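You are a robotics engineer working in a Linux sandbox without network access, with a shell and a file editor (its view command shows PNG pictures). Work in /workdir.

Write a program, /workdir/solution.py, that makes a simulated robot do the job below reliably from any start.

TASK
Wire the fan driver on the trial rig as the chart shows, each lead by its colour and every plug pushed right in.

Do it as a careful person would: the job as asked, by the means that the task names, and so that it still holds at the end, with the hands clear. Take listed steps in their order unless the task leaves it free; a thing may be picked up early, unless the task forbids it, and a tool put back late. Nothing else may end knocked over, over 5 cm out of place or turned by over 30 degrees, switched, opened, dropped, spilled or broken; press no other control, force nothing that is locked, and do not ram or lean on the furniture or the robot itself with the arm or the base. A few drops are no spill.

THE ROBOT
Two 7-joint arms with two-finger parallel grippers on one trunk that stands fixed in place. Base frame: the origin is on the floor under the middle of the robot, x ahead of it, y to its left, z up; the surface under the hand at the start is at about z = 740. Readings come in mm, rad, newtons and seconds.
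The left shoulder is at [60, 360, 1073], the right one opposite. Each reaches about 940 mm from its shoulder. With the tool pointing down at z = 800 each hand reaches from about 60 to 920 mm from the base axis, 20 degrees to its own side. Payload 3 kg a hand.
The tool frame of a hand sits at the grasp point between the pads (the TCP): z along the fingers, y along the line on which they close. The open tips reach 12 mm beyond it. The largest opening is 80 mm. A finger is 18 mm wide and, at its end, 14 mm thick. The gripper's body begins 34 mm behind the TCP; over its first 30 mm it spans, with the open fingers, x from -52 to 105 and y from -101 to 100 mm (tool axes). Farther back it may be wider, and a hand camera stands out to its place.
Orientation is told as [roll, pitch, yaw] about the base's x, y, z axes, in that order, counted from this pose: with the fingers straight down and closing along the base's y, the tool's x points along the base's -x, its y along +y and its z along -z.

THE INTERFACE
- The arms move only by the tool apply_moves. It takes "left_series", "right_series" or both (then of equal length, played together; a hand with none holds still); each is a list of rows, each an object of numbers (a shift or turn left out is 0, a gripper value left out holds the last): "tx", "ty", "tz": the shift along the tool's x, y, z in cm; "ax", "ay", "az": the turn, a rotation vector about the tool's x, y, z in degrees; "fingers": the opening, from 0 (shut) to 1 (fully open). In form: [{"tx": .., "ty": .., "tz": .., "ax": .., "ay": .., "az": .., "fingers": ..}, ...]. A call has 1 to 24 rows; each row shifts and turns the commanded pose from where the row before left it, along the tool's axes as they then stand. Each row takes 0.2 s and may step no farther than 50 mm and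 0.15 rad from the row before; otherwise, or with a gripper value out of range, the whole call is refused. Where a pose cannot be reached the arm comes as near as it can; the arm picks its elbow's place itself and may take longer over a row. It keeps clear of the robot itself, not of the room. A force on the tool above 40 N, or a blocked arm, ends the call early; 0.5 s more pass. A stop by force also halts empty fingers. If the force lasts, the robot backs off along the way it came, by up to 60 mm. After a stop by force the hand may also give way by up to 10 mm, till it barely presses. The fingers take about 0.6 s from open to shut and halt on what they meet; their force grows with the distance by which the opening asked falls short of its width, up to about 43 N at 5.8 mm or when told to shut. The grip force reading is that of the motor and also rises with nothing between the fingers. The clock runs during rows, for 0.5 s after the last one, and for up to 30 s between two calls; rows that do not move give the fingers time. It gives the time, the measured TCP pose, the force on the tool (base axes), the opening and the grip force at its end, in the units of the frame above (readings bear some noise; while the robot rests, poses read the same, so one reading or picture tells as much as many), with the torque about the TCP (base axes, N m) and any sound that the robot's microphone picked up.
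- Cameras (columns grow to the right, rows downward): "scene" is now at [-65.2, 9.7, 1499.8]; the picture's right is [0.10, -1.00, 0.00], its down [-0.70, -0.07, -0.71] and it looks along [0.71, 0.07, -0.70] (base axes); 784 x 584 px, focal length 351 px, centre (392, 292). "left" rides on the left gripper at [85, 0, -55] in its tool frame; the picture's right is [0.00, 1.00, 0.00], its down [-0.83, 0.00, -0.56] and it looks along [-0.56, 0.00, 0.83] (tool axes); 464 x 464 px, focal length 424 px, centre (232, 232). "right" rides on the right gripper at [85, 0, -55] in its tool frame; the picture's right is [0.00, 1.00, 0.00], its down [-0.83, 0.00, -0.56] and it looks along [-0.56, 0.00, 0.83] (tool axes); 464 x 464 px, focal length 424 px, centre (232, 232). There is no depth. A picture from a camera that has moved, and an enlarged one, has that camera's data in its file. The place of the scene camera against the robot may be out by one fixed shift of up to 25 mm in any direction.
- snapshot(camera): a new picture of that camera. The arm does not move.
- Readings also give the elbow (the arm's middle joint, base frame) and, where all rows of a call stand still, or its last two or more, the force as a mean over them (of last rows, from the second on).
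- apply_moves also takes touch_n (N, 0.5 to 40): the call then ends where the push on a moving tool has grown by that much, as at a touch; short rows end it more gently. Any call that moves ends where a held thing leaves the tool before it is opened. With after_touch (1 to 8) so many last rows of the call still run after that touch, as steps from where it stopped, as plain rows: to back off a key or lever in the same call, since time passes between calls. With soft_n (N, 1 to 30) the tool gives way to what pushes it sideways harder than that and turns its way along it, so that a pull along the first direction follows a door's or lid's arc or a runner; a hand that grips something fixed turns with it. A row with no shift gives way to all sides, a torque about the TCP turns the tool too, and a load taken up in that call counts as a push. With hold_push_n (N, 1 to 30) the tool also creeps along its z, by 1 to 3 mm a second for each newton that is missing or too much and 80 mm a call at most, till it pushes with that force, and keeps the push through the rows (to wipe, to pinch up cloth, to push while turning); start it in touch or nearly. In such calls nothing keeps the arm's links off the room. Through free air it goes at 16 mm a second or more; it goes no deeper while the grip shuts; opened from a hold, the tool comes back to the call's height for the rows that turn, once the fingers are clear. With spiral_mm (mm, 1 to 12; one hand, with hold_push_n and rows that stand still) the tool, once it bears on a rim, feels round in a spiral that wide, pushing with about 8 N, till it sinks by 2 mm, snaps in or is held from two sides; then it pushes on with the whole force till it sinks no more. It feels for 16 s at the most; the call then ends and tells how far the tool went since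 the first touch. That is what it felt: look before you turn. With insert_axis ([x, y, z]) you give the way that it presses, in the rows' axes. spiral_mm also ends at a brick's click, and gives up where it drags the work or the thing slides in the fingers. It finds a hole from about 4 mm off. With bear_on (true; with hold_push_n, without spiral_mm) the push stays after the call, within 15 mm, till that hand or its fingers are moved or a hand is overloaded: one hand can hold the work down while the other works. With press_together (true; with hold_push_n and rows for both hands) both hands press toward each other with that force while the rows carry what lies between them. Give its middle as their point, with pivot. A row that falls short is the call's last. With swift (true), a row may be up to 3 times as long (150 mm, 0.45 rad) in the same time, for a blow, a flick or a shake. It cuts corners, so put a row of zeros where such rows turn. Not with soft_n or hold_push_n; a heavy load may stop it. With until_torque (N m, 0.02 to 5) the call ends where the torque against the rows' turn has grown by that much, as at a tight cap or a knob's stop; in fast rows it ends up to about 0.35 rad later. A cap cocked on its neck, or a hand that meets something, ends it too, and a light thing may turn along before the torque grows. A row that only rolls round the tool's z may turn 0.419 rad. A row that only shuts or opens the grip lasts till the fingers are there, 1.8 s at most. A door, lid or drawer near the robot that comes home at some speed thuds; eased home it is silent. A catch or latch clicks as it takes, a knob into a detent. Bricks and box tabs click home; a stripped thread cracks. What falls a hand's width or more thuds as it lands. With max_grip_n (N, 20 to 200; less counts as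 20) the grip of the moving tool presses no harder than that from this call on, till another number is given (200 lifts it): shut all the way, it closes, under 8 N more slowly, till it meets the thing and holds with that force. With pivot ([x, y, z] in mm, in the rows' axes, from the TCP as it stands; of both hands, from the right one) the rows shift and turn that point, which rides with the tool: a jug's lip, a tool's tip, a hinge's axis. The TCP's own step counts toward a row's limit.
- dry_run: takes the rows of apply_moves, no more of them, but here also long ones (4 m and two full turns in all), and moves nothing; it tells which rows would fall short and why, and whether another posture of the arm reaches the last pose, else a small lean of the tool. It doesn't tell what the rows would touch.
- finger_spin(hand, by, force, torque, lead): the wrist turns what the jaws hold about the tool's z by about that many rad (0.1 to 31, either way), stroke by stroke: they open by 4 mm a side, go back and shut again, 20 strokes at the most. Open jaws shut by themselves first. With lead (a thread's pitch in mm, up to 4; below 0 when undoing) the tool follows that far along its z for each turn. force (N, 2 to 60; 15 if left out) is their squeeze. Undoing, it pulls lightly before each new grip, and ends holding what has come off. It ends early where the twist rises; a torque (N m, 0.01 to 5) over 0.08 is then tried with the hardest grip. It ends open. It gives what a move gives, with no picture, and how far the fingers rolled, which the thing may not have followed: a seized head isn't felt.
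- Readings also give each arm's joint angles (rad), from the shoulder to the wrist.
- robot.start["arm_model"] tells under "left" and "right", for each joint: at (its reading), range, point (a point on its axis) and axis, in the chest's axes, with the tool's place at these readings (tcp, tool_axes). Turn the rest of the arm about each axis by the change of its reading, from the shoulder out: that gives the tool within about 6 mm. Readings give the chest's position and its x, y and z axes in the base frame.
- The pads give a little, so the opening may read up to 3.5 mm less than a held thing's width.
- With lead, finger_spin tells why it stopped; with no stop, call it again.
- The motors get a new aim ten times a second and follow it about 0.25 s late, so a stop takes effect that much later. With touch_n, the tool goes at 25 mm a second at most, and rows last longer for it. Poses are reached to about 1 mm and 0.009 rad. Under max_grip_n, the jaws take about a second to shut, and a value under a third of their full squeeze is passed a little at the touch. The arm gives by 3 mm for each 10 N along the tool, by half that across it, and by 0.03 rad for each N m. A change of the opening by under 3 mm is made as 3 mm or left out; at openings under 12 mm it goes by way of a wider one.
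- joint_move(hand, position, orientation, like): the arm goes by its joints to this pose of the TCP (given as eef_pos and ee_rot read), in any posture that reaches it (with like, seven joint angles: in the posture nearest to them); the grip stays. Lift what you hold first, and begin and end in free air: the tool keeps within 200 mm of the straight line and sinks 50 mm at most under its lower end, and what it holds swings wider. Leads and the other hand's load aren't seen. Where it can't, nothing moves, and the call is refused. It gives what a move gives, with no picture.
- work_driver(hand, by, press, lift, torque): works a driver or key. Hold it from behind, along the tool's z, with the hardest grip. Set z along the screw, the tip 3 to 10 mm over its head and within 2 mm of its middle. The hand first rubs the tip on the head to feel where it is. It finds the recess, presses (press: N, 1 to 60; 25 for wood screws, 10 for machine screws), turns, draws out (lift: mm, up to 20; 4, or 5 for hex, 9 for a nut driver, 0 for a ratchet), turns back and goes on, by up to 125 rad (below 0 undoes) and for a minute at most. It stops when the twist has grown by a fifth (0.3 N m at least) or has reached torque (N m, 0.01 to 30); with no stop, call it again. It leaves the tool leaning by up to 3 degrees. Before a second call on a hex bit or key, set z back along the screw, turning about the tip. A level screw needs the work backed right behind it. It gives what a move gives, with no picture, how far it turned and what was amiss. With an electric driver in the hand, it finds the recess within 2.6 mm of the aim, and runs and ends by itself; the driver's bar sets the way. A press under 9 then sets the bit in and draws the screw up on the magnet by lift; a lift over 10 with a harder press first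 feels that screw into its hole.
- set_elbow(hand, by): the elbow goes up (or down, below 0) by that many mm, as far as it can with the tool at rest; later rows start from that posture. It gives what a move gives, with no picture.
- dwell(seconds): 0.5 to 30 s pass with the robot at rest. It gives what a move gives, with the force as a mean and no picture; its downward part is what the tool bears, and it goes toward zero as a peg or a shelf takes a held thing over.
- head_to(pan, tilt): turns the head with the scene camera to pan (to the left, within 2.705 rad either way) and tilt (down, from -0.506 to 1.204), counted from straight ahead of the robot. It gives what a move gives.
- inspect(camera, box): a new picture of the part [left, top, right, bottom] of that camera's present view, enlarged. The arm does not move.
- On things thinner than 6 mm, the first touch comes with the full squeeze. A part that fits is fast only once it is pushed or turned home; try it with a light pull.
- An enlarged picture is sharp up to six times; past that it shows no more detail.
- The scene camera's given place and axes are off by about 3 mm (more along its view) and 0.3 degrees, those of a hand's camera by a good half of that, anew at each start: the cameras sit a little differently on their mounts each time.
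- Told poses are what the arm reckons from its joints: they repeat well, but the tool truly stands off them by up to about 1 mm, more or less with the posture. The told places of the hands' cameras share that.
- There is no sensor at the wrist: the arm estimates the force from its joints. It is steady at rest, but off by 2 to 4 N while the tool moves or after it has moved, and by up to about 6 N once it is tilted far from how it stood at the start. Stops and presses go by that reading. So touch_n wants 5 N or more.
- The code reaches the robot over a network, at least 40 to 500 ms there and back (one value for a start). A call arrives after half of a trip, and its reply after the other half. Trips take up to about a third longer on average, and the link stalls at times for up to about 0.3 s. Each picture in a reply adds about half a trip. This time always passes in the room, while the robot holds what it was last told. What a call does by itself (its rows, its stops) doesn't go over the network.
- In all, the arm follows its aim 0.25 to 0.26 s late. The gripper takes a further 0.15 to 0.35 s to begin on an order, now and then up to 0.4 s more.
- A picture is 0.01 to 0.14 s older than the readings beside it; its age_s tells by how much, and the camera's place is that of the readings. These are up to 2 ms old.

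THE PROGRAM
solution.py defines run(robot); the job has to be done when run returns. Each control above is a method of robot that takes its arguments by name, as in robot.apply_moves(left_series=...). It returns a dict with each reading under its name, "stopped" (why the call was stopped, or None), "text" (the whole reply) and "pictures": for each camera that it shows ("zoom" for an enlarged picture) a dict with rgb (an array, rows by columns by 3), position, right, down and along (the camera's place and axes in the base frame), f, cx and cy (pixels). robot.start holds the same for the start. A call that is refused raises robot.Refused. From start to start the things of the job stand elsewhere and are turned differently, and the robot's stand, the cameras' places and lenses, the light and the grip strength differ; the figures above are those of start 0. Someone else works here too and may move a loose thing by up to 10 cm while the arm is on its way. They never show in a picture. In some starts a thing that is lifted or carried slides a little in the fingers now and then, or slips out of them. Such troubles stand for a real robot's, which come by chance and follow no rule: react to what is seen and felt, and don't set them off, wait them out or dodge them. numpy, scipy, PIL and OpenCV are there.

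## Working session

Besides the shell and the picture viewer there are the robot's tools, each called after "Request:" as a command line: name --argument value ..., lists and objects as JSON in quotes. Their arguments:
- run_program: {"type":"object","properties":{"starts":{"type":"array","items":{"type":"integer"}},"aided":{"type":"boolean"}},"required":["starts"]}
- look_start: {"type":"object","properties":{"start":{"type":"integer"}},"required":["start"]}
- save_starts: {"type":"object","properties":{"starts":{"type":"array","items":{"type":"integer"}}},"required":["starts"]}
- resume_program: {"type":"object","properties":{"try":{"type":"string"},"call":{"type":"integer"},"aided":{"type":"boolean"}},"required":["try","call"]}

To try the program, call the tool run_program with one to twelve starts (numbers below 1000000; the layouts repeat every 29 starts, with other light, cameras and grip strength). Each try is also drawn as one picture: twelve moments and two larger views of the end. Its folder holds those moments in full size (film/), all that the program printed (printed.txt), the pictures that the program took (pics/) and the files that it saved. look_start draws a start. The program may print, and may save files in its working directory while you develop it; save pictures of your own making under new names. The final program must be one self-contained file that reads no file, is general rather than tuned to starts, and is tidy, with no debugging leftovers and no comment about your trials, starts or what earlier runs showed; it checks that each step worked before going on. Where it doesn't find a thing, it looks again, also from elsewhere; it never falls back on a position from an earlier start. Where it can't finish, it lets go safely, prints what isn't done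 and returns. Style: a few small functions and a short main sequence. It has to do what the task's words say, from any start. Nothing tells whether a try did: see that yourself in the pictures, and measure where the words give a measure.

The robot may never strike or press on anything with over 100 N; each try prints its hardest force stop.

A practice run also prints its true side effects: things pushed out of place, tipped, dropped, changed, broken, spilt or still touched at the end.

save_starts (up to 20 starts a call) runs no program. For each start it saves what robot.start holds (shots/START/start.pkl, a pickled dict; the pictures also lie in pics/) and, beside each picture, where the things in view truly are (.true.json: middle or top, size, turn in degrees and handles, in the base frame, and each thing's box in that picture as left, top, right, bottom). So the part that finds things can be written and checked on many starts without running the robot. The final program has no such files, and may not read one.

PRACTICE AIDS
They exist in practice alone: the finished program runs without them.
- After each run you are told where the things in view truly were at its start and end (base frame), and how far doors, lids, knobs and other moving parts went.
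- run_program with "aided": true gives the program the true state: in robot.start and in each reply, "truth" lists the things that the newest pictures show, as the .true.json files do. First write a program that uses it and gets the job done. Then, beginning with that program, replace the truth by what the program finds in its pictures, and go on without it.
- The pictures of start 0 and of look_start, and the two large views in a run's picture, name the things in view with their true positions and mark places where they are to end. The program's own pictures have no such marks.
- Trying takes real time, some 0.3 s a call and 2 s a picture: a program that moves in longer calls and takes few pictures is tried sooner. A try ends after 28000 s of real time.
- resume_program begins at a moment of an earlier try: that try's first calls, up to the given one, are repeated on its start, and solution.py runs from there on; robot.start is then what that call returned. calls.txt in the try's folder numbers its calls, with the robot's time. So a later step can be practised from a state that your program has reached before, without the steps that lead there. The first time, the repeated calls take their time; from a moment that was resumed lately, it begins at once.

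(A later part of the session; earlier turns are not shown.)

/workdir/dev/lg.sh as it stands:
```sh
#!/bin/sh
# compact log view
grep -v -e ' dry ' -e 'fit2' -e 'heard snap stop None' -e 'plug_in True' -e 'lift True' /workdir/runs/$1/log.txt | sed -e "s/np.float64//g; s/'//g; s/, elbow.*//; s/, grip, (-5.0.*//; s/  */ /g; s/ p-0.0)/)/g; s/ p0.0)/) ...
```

Request:
run_program --starts '[6,1,15,10,11,12]' --aided true

```text
start 6: the program ran to its end; ended at 528 s after 383 calls; force stops 0; side effects: none; picture: runs/017_start6/film.png
truly, at the start (base frame, mm): red lead middle [718.0, 8.0, 743.0]; red plug middle [715.0, 264.0, 747.0], turned -180.0 degrees; red plug middle [726.0, -249.0, 747.0], turned 2.0 degrees; blue lead middle [704.0, -58.0, 743.0]; blue plug middle [727.0, 157.0, 747.0], turned 153.0 degrees; blue plug middle [680.0, -273.0, 747.0], turned 1.0 degrees; green lead middle [624.0, 156.0, 743.0]; green plug middle [656.0, 405.0, 747.0], turned 172.0 degrees; green plug middle [594.0, -93.0, 747.0], turned -7.0 degrees; yellow lead middle [553.0, -64.0, 743.0]; yellow plug middle [487.0, 230.0, 747.0], turned 13.0 degrees; yellow plug middle [617.0, -358.0, 747.0], turned -168.0 degrees
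truly, at the end (base frame, mm): red lead middle [670.0, 172.0, 755.0]; red plug middle [746.0, 355.0, 774.0], turned 90.0 degrees; red plug middle [746.0, 77.0, 774.0], turned -85.0 degrees; blue lead middle [665.0, -12.0, 756.0]; blue plug middle [746.0, 23.0, 774.0], turned -78.0 degrees; blue plug middle [746.0, -140.0, 774.0], turned 89.0 degrees; green lead middle [632.0, 109.0, 752.0]; green plug middle [746.0, 235.0, 774.0], turned -88.0 degrees; green plug middle [746.0, -31.0, 774.0], turned 98.0 degrees; yellow lead middle [623.0, -65.0, 752.0]; yellow plug middle [746.0, 131.0, 774.0], turned -86.0 degrees; yellow plug middle [746.0, -260.0, 774.0], turned -88.0 degrees
jobs 12 laid 4 takefail 0 press 0 noclick 0 closefail 0 infail 0 stops 2 clock 527 real 791

start 1: the program ran to its end; ended at 409 s after 351 calls; force stops 0; side effects: none; picture: runs/017_start1/film.png
truly, at the start (base frame, mm): red lead middle [639.0, 73.0, 743.0]; red plug middle [639.0, 329.0, 747.0], turned 180.0 degrees; red plug middle [640.0, -183.0, 747.0], turned 1.0 degrees; blue lead middle [727.0, -136.0, 743.0]; blue plug middle [731.0, 80.0, 747.0], turned 170.0 degrees; blue plug middle [723.0, -352.0, 747.0], turned 4.0 degrees; green lead middle [549.0, 4.0, 743.0]; green plug middle [604.0, 247.0, 747.0], turned 166.0 degrees; green plug middle [488.0, -238.0, 747.0], turned -12.0 degrees; yellow lead middle [524.0, -80.0, 743.0]; yellow plug middle [517.0, 222.0, 747.0], turned 1.0 degrees; yellow plug middle [534.0, -381.0, 747.0], turned -179.0 degrees
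truly, at the end (base frame, mm): red lead middle [648.0, 134.0, 753.0]; red plug middle [746.0, 305.0, 774.0], turned 90.0 degrees; red plug middle [746.0, 27.0, 774.0], turned 97.0 degrees; blue lead middle [644.0, -90.0, 754.0]; blue plug middle [746.0, -27.0, 774.0], turned 86.0 degrees; blue plug middle [746.0, -190.0, 774.0], turned 161.0 degrees; green lead middle [630.0, 50.0, 754.0]; green plug middle [746.0, 185.0, 774.0], turned 102.0 degrees; green plug middle [746.0, -81.0, 773.0], turned 97.0 degrees; yellow lead middle [622.0, -118.0, 754.0]; yellow plug middle [746.0, 81.0, 774.0], turned -91.0 degrees; yellow plug middle [746.0, -310.0, 773.0], turned -102.0 degrees
jobs 10 laid 2 takefail 0 press 0 noclick 1 closefail 0 infail 0 stops 0 clock 409 real 556

start 15: the program ran to its end; ended at 511 s after 437 calls; force stops 1, the hardest at 40 N; side effects: none; picture: runs/017_start15/film.png
truly, at the start (base frame, mm): red lead middle [719.0, 4.0, 743.0]; red plug middle [695.0, 256.0, 747.0], turned -173.0 degrees; red plug middle [688.0, -245.0, 747.0], turned -8.0 degrees; blue lead middle [710.0, -139.0, 743.0]; blue plug middle [644.0, 65.0, 747.0], turned 58.0 degrees; blue plug middle [737.0, -353.0, 747.0], turned 175.0 degrees; green lead middle [635.0, -74.0, 743.0]; green plug middle [607.0, 176.0, 747.0], turned -18.0 degrees; green plug middle [660.0, -324.0, 747.0], turned 16.0 degrees; yellow lead middle [589.0, -8.0, 743.0]; yellow plug middle [634.0, 290.0, 747.0], turned -8.0 degrees; yellow plug middle [543.0, -305.0, 747.0], turned 171.0 degrees
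truly, at the end (base frame, mm): red lead middle [672.0, 123.0, 756.0]; red plug middle [746.0, 305.0, 774.0], turned 90.0 degrees; red plug middle [746.0, 27.0, 774.0], turned -90.0 degrees; blue lead middle [647.0, -85.0, 757.0]; blue plug middle [746.0, -27.0, 774.0], turned -83.0 degrees; blue plug middle [746.0, -190.0, 774.0], turned -88.0 degrees; green lead middle [633.0, 41.0, 753.0]; green plug middle [746.0, 185.0, 774.0], turned -87.0 degrees; green plug middle [746.0, -81.0, 774.0], turned -96.0 degrees; yellow lead middle [634.0, -103.0, 751.0]; yellow plug middle [746.0, 81.0, 774.0], turned -85.0 degrees; yellow plug middle [746.0, -310.0, 773.0], turned -95.0 degrees
jobs 14 laid 5 takefail 0 press 1 noclick 1 closefail 0 infail 0 stops 3 clock 510 real 812

start 10: the program ran to its end; ended at 447 s after 369 calls; force stops 0; side effects: none; picture: runs/017_start10/film.png
truly, at the start (base frame, mm): red lead middle [697.0, 47.0, 743.0]; red plug middle [671.0, 302.0, 747.0], turned -175.0 degrees; red plug middle [725.0, -208.0, 747.0], turned 7.0 degrees; blue lead middle [666.0, 95.0, 743.0]; blue plug middle [613.0, 305.0, 747.0], turned -166.0 degrees; blue plug middle [723.0, -114.0, 747.0], turned 9.0 degrees; green lead middle [570.0, 24.0, 743.0]; green plug middle [571.0, 275.0, 747.0], turned 179.0 degrees; green plug middle [569.0, -227.0, 747.0], turned 0.0 degrees; yellow lead middle [541.0, 154.0, 743.0]; yellow plug middle [537.0, 455.0, 747.0], turned 1.0 degrees; yellow plug middle [543.0, -147.0, 747.0], turned 180.0 degrees
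truly, at the end (base frame, mm): red lead middle [635.0, 230.0, 761.0]; red plug middle [746.0, 355.0, 774.0], turned 90.0 degrees; red plug middle [746.0, 77.0, 774.0], turned 90.0 degrees; blue lead middle [644.0, -33.0, 755.0]; blue plug middle [746.0, 23.0, 774.0], turned 89.0 degrees; blue plug middle [746.0, -140.0, 774.0], turned -91.0 degrees; green lead middle [630.0, 100.0, 753.0]; green plug middle [746.0, 235.0, 774.0], turned -86.0 degrees; green plug middle [746.0, -31.0, 774.0], turned -115.0 degrees; yellow lead middle [623.0, -65.0, 753.0]; yellow plug middle [746.0, 131.0, 774.0], turned -85.0 degrees; yellow plug middle [746.0, -260.0, 773.0], turned -119.0 degrees
jobs 11 laid 3 takefail 0 press 0 noclick 0 closefail 0 infail 0 stops 0 clock 446 real 703

start 11: the program ran to its end; ended at 521 s after 405 calls; force stops 0; side effects: none; picture: runs/017_start11/film.png
truly, at the start (base frame, mm): red lead middle [616.0, 49.0, 743.0]; red plug middle [596.0, 299.0, 747.0], turned -178.0 degrees; red plug middle [632.0, -197.0, 747.0], turned -17.0 degrees; blue lead middle [618.0, -33.0, 743.0]; blue plug middle [663.0, 173.0, 747.0], turned -173.0 degrees; blue plug middle [566.0, -239.0, 747.0], turned -2.0 degrees; green lead middle [499.0, -33.0, 743.0]; green plug middle [496.0, 218.0, 747.0], turned -170.0 degrees; green plug middle [504.0, -284.0, 747.0], turned 1.0 degrees; yellow lead middle [511.0, -15.0, 743.0]; yellow plug middle [451.0, 276.0, 747.0], turned 3.0 degrees; yellow plug middle [557.0, -309.0, 747.0], turned -169.0 degrees
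truly, at the end (base frame, mm): red lead middle [578.0, 212.0, 752.0]; red plug middle [696.0, 355.0, 774.0], turned -86.0 degrees; red plug middle [696.0, 77.0, 773.0], turned -101.0 degrees; blue lead middle [615.0, -83.0, 754.0]; blue plug middle [696.0, 23.0, 774.0], turned 7.0 degrees; blue plug middle [696.0, -140.0, 774.0], turned -92.0 degrees; green lead middle [580.0, 100.0, 754.0]; green plug middle [696.0, 235.0, 774.0], turned 83.0 degrees; green plug middle [696.0, -31.0, 774.0], turned 99.0 degrees; yellow lead middle [583.0, -78.0, 753.0]; yellow plug middle [696.0, 131.0, 774.0], turned -88.0 degrees; yellow plug middle [696.0, -260.0, 774.0], turned -96.0 degrees
jobs 13 laid 5 takefail 0 press 0 noclick 1 closefail 0 infail 0 stops 2 clock 520 real 747

start 12: the program ran to its end; ended at 479 s after 376 calls; force stops 0; side effects: none; picture: runs/017_start12/film.png
truly, at the start (base frame, mm): red lead middle [657.0, 122.0, 743.0]; red plug middle [644.0, 378.0, 747.0], turned -177.0 degrees; red plug middle [672.0, -134.0, 747.0], turned 4.0 degrees; blue lead middle [555.0, -83.0, 743.0]; blue plug middle [570.0, 133.0, 747.0], turned 168.0 degrees; blue plug middle [539.0, -298.0, 747.0], turned 1.0 degrees; green lead middle [635.0, -87.0, 743.0]; green plug middle [666.0, 163.0, 748.0], turned -17.0 degrees; green plug middle [605.0, -336.0, 747.0], turned 173.0 degrees; yellow lead middle [515.0, 28.0, 743.0]; yellow plug middle [550.0, 327.0, 747.0], turned -6.0 degrees; yellow plug middle [477.0, -271.0, 747.0], turned 172.0 degrees
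truly, at the end (base frame, mm): red lead middle [592.0, 136.0, 755.0]; red plug middle [696.0, 305.0, 774.0], turned 92.0 degrees; red plug middle [696.0, 26.0, 774.0], turned 93.0 degrees; blue lead middle [600.0, -75.0, 756.0]; blue plug middle [696.0, -27.0, 774.0], turned -90.0 degrees; blue plug middle [696.0, -190.0, 774.0], turned -117.0 degrees; green lead middle [601.0, 21.0, 759.0]; green plug middle [696.0, 185.0, 774.0], turned -77.0 degrees; green plug middle [696.0, -81.0, 774.0], turned -95.0 degrees; yellow lead middle [582.0, -103.0, 751.0]; yellow plug middle [696.0, 81.0, 774.0], turned -81.0 degrees; yellow plug middle [696.0, -310.0, 774.0], turned -97.0 degrees
jobs 12 laid 4 takefail 0 press 0 noclick 0 closefail 0 infail 0 stops 1 clock 478 real 744
```

```bash
cd /workdir && for r in 017_start6 017_start1 017_start15 017_start10 017_start11 017_start12; do echo == $r; grep -e 'push (False' -e PRESS -e '!!' -e 'lift False' runs/$r/log.txt | grep -v 'heard snap stop None' | sed -e 's/  */ /g' | cut -c1-260 ; done; echo; sh dev/lg.sh 017_start15 190 | grep -B6 -A6 -e 'above\|40 N\|over 40' | head -40
```

```text
== 017_start6
 78.3 c54 !! apply_moves heard None stop stopped in row 7 (right hand): the force on the tool changed by as much as was asked; the commanded pose now lies on the row's line, as far 
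 137.3 c89 !! apply_moves heard None stop stopped in row 7 (left hand): the force on the tool changed by as much as was asked; the commanded pose now lies on the row's line, as far a
== 017_start1
 189.0 c153 push (False, False) [-35.6 83.4 782.4] -32.6/2,0,-2 -29.1/2,1,-2 -26.8/2,0,-0 -25.4/6,1,2 -24.9/9,-0,2 end [-24.9 81.8 782.2]
== 017_start15
 37.3 c32 !! apply_moves heard None stop stopped in row 1 (left hand): the force on the tool passed its limit at 40 N (the readings are from after the stop); the commanded pose is n
 66.5 c53 !! apply_moves heard None stop stopped in row 7 (right hand): the force on the tool changed by as much as was asked; the commanded pose now lies on the row's line, as far 
 133.3 c105 !! apply_moves heard None stop stopped in row 7 (left hand): the force on the tool changed by as much as was asked; the commanded pose now lies on the row's line, as far a
 446.3 c376 PRESS
 466.5 c398 push (False, False) [ -46.2 -189.8 781. ] -43.5/0,-3,1 -40.0/-1,-2,1 -39.7/8,-3,3 -39.5/12,-2,4 -39.2/21,-3,6 -39.1/26,-3,6 -38.7/23,-2,2 -38.6/28,-4,5 -38.6/27,-1,4 -38.6/26,-2,2 -38.6/27,-2,4 -38.6/26,-1,3 -38.5/30,-2,3 -38.5/27,-1,4 -38.9/26,-1,
== 017_start10
 195.0 c155 !! apply_moves heard thud stop None
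== 017_start11
 45.2 c36 !! apply_moves heard None stop stopped in row 7 (left hand): the force on the tool changed by as much as was asked; the commanded pose now lies on the row's line, as far a
 418.3 c325 push (False, False) [-39.1 -82.4 781.8] -36.4/0,1,1 -32.8/1,0,1 -31.5/4,0,2 -30.8/6,-0,2 end [-30.8 -81.8 781.7]
 462.9 c364 !! apply_moves heard None stop stopped in row 7 (right hand): the force on the tool changed by as much as was asked; the commanded pose now lies on the row's line, as far 
== 017_start12
 122.0 c89 !! apply_moves heard None stop stopped in row 7 (left hand): the force on the tool changed by as much as was asked; the commanded pose now lies on the row's line, as far a

 23.1 c20 sight [-15.5 7.7 -1.2]
 25.6 c21 RIG True (759.3 -0.4 0.0 y0) shift [-8.2 8.4 -8.2]
 25.6 c22 CHART (red, green, yellow, red, blue, green, blue, yellow)
 25.6 c25 SURVEY r(-71 -245 y-99) r(-65 255 y96) y(-125 290 y81) y(-217 -305 y-98) g(-100 -323 y-84) g(-152 176 y100) b(-22 -353 y-84) b(-115 65 y118) | in 
 25.6 c26 JOB (left, blue, (-114.9 64.5 y118), socket, None, grip, (-0.0 2.0 14.2 y-90 p-20.0)
 33.2 c29 close (-117.2 64.5 y118) true [-115.2 65.6 747. ] t90
 37.3 c32 !! apply_moves heard None stop stopped in row 1 (left hand): the force on the tool passed its limit at 40 N (the readings are from after the stop); the commanded pose is n
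 38.5 c32 take True gap 26.5 z 762.1
 45.3 c36 laid (-229.8 4.2 748.0 y85) gap 26.5
 50.8 c42 SURVEY r(-72 -245 y-99) r(-66 255 y98) y(-125 290 y80) y(-217 -305 y-98) g(-100 -324 y-83) g(-152 177 y100) b(-21 -339 y-78) b(-228 5 y87) | in 
 50.8 c43 JOB (right, red, (-72.4 -245.3 y-99), socket, None, grip, (-0.0 -2.0 14.2 y90 p-20.0)
 56.4 c46 close (-71.6 -245.9 y-100) true [ -72.7 -245.5 747. ] t90
 61.4 c49 take True gap 26.0 z 763.7
```

```bash
cd /workdir && for r in 017_start6 017_start15; do echo == $r; grep -e ' push ' runs/$r/log.txt | sed -e 's/  */ /g; s/-0,/0,/g' | cut -c1-260 ; done
```

```text
== 017_start6
 184.5 c123 push (True, True) [-36.3 -27.8 782.9] -33.1/-1,1,1 -29.4/0,1,2 -26.9/0,1,2 -25.9/6,2,2 -24.3/11,2,4 -23.0/15,3,3 -20.0/14,3,2* -18.7/19,2,0 -18.8/-1,-2,-4 end [-18.8 -26.9 782.4]
 229.8 c157 push (True, True) [-36.6 -80.4 782.9] -33.6/2,-3,1 -30.4/2,-1,1 -27.6/2,0,2 -25.5/6,-2,1 -23.7/8,-1,-0 -22.1/13,-3,3 -19.1/13,-1,0* -18.2/20,-4,2 -18.2/8,0,-0 end [-18.2 -80.2 781.9]
 276.9 c192 push (True, True) [-36.1 81.4 783.5] -32.5/0,-1,3 -30.6/1,0,2 -27.4/3,0,2 -26.0/7,0,3 -24.4/12,-1,3 -23.4/17,1,4 -20.0/16,0,3* -18.8/19,1,4 -18.9/-1,-2,-3 end [-18.9 81.1 783.4]
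 325.7 c227 push (True, True) [-35.8 27.2 783.6] -32.4/3,-3,2 -29.8/2,-2,2 -28.1/6,-3,2 -27.2/10,-3,4 -25.5/17,-4,5 -23.6/20,-4,3 -20.9/19,-3,2* -20.8/30,-7,4 -20.8/5,2,-2 end [-20.8 27.7 784.1]
 378.0 c264 push (True, True) [-35.8 304.9 782. ] -32.9/-1,1,3 -29.5/-1,0,2 -28.1/4,0,4 -28.1/12,0,6 -24.5/11,0,5 -21.7/12,-1,7* -20.2/16,1,6 -20.3/5,0,3 end [-20.3 305.3 782.5]
 421.1 c298 push (True, True) [-36.3 185.1 782. ] -32.9/0,1,2 -30.1/1,0,2 -27.1/2,0,2 -25.3/4,0,3 -23.3/9,1,5 -21.9/13,1,3 -18.7/12,0,2* -18.3/19,1,5 -18.3/7,1,2 end [-18.3 185.1 782.2]
 463.6 c332 push (True, True) [ -33.1 -310.2 783.5] -30.3/1,-1,2 -27.0/2,0,1 -24.6/4,1,0 -23.1/7,0,2 -21.3/9,0,2 -19.3/14,-1,3 -16.5/14,-2,2* -15.9/22,-2,4 -16.0/5,-1,-0 end [ -16. -309. 782.9]
 518.9 c376 push (True, True) [ -33.1 -189.7 780.6] -30.0/2,-1,1 -27.0/3,-1,2 -25.4/8,-1,2 -25.4/16,-3,5 -22.0/13,-1,4 -19.5/16,0,2 -17.5/17,-1,3* -17.5/26,-3,4 -17.5/12,0,-0 end [ -17.5 -189.1 781.9]
== 017_start15
 174.6 c139 push (True, True) [-39.4 -26.1 782.7] -35.4/1,2,0 -33.0/1,2,1 -30.8/2,2,0 -29.2/6,2,1 -27.1/11,3,2 -26.4/16,4,2 -23.5/15,3,2 -21.9/21,5,3* -21.9/5,-1,-1 end [-21.9 -26.5 782.4]
 223.8 c181 push (True, True) [-37.7 28.1 782.1] -35.1/2,2,-0 -32.6/3,2,-0 -30.9/8,2,0 -29.4/13,3,2 -28.2/18,3,2 -26.8/22,4,2 -23.3/17,2,-0* -22.4/24,4,3 -22.4/6,0,-2 end [-22.4 27.6 781.3]
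 276.8 c230 push (True, True) [-32.1 305.1 779.4] -30.3/4,-2,2 -30.2/13,-2,4 -30.1/21,-1,4 -29.9/27,-1,4 -29.8/28,0,2 -29.8/28,-2,2 -29.8/28,-1,2 -23.3/7,-2,-1 -20.7/8,-2,1* -20.4/18,-1,3 -20.4/2,-2,-3 end [-20.4 305.6 781.8]
 315.3 c264 push (True, True) [-37.2 81.8 781.7] -34.9/0,1,0 -32.2/1,1,0 -29.0/2,1,-0 -27.1/5,1,2 -25.4/10,4,2 -23.2/11,2,2 -21.1/11,2,1* -20.8/20,3,2 -20.7/0,-1,-2 end [-20.7 81.7 781.1]
 355.5 c298 push (True, True) [-38.6 185.8 781.9] -35.0/1,-1,1 -32.7/1,0,0 -29.8/2,0,0 -27.8/5,0,0 -25.9/7,1,0 -24.6/14,1,2 -22.0/16,1,1 -20.0/18,2,0* -20.0/-2,-1,-4 end [-20. 185.6 780.9]
 396.8 c332 push (True, True) [-33.9 -81.3 781.9] -31.1/-1,-3,0 -28.6/0,-3,-1 -26.4/4,-1,1 -24.9/8,-2,3 -22.3/8,-2,4 -20.4/13,-3,2* -20.3/23,-5,6 -20.4/4,-2,0 end [-20.4 -80.7 783.1]
 434.3 c365 push (True, True) [ -34.2 -190. 782.5] -31.1/-1,-2,-0 -29.7/5,-4,2 -29.7/15,-5,5 -26.1/14,-2,3 -25.3/20,-3,1 -24.2/21,-2,3 -21.9/20,-4,2* -21.7/3,-2,-2 end [ -21.7 -189.9 782. ]
 466.5 c398 push (False, False) [ -46.2 -189.8 781. ] -43.5/0,-3,1 -40.0/-1,-2,1 -39.7/8,-3,3 -39.5/12,-2,4 -39.2/21,-3,6 -39.1/26,-3,6 -38.7/23,-2,2 -38.6/28,-4,5 -38.6/27,-1,4 -38.6/26,-2,2 -38.6/27,-2,4 -38.6/26,-1,3 -38.5/30,-2,3 -38.5/27,-1,4 -38.9/26,-1,
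 504.9 c431 push (True, True) [ -34. -310.1 781.5] -31.4/0,-1,1 -29.1/2,-1,0 -28.3/10,-1,2 -26.0/14,-4,5 -25.1/18,-3,5 -22.8/19,-2,3 -21.2/17,-2,0* -21.3/1,-1,-5 end [ -21.3 -310.1 781.9]
```

```bash
cd /workdir && sh dev/lg.sh 017_start10 190 | awk '$1>150 && $1<215' | grep -v ' off '; echo; sh dev/lg.sh 017_start15 190 | awk '$1>430 && $1<475' | grep -v -e ' off ' -e ' push '; for r in 017_start6 017_start1 017_start15 017_start10 017_start11 017_start12; do grep SURVEY runs/$r/log.txt | tail -1; done
```

```text
 150.9 c117 take True gap 12.8 z 755.0
 160.5 c124 sight [ 1.7 -1.3 -1.4]
 160.5 c124 held (0.3 -1.0 -0.8 y0 p0.9) score 0.88 true [ -49.7 -216.6 829. ] t90 vs [ -51.1 -217.7 828. ]
 174.1 c137 push (True, True) [ -34.3 -190.5 781.6] -31.7/-0,0,-0 -28.2/1,1,0 -26.0/4,2,0 -24.7/7,2,2 -22.4/9,1,1 -20.1/11,-0,2* -20.0/20,-1,2 -20.1/3,1,-3 end [ -20.1 -189.4 781.7]
 195.0 c155 !! apply_moves heard thud stop None
 210.3 c165 SURVEY r(-237 -407 y51) r(-71 -465 y53) y(-221 405 y90) y(-216 -197 y-89) g(-192 -277 y-90) g(-189 226 y89) | in 4:0.1,0.0 6:0.0,0.1
 210.3 c166 JOB (right, green, (-192.1 -277.0 y-90), socket, 5, grip, (-6.5 0.0 8.5 y0 p-20.0)

 439.7 c371 SURVEY y(-216 -294 y-97) | in 0:-0.2,-0.0 1:-0.4,0.1 2:-0.2,0.0 3:-0.5,0.4 4:-0.6,0.5 5:-0.7,0.4 6:-2.1,0.5
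 439.7 c372 JOB (right, blue, (-15.1 -189.2 774.0 y0), socket, 6, grip, (-31.0 0.0 7.0 y0 p-20.0)
 445.1 c375 close (-15.7 -190.1 774.0 y-0) true [ -14.6 -189.6 773. ] t94
 446.3 c376 PRESS
 472.2 c404 SURVEY y(-216 -294 y-97) | in 0:-0.5,-0.0 1:-0.3,0.1 2:0.0,0.0 3:-0.4,0.3 4:-0.4,0.4 5:-0.5,0.3 6:0.1,-0.3
 472.2 c405 JOB (right, yellow, (-216.1 -294.4 y-97), socket, 7, grip, (-6.5 0.0 8.5 y0 p-20.0)
 527.1 c383  SURVEY  | in 0:-0.2,0.8 1:-0.0,0.1 2:-0.3,-0.5 3:0.3,-0.5 4:-0.5,-0.2 5:-0.1,-0.2 6:0.4,0.0 7:0.0,0.6
 408.6 c351  SURVEY  | in 0:0.2,0.4 1:0.3,0.3 2:0.0,-0.2 3:0.1,-0.0 4:-0.3,0.4 5:-0.4,0.4 6:0.0,0.0 7:-0.7,0.0
 510.0 c437  SURVEY  | in 0:-0.1,0.0 1:-0.5,0.1 2:-0.3,-0.0 3:-0.4,0.4 4:-0.6,0.5 5:-0.7,0.5 6:-0.1,-0.2 7:-0.8,-0.1
 446.5 c369  SURVEY  | in 0:-0.3,0.2 1:-0.4,0.2 2:-0.6,-0.0 3:-0.5,0.1 4:0.1,0.2 5:-0.7,0.3 6:-0.3,0.2 7:-1.3,0.4
 520.0 c405  SURVEY  | in 0:-0.1,0.4 1:-0.6,0.0 2:-0.2,-0.3 3:-0.7,-0.0 4:-0.5,0.0 5:0.0,0.0 6:0.1,0.0 7:-0.2,0.0
 478.0 c376  SURVEY  | in 0:0.1,0.6 1:-0.2,0.0 2:-0.3,-0.3 3:-0.2,-0.6 4:-0.0,-0.0 5:-0.8,-0.1 6:-0.4,0.0 7:-0.8,0.4
```

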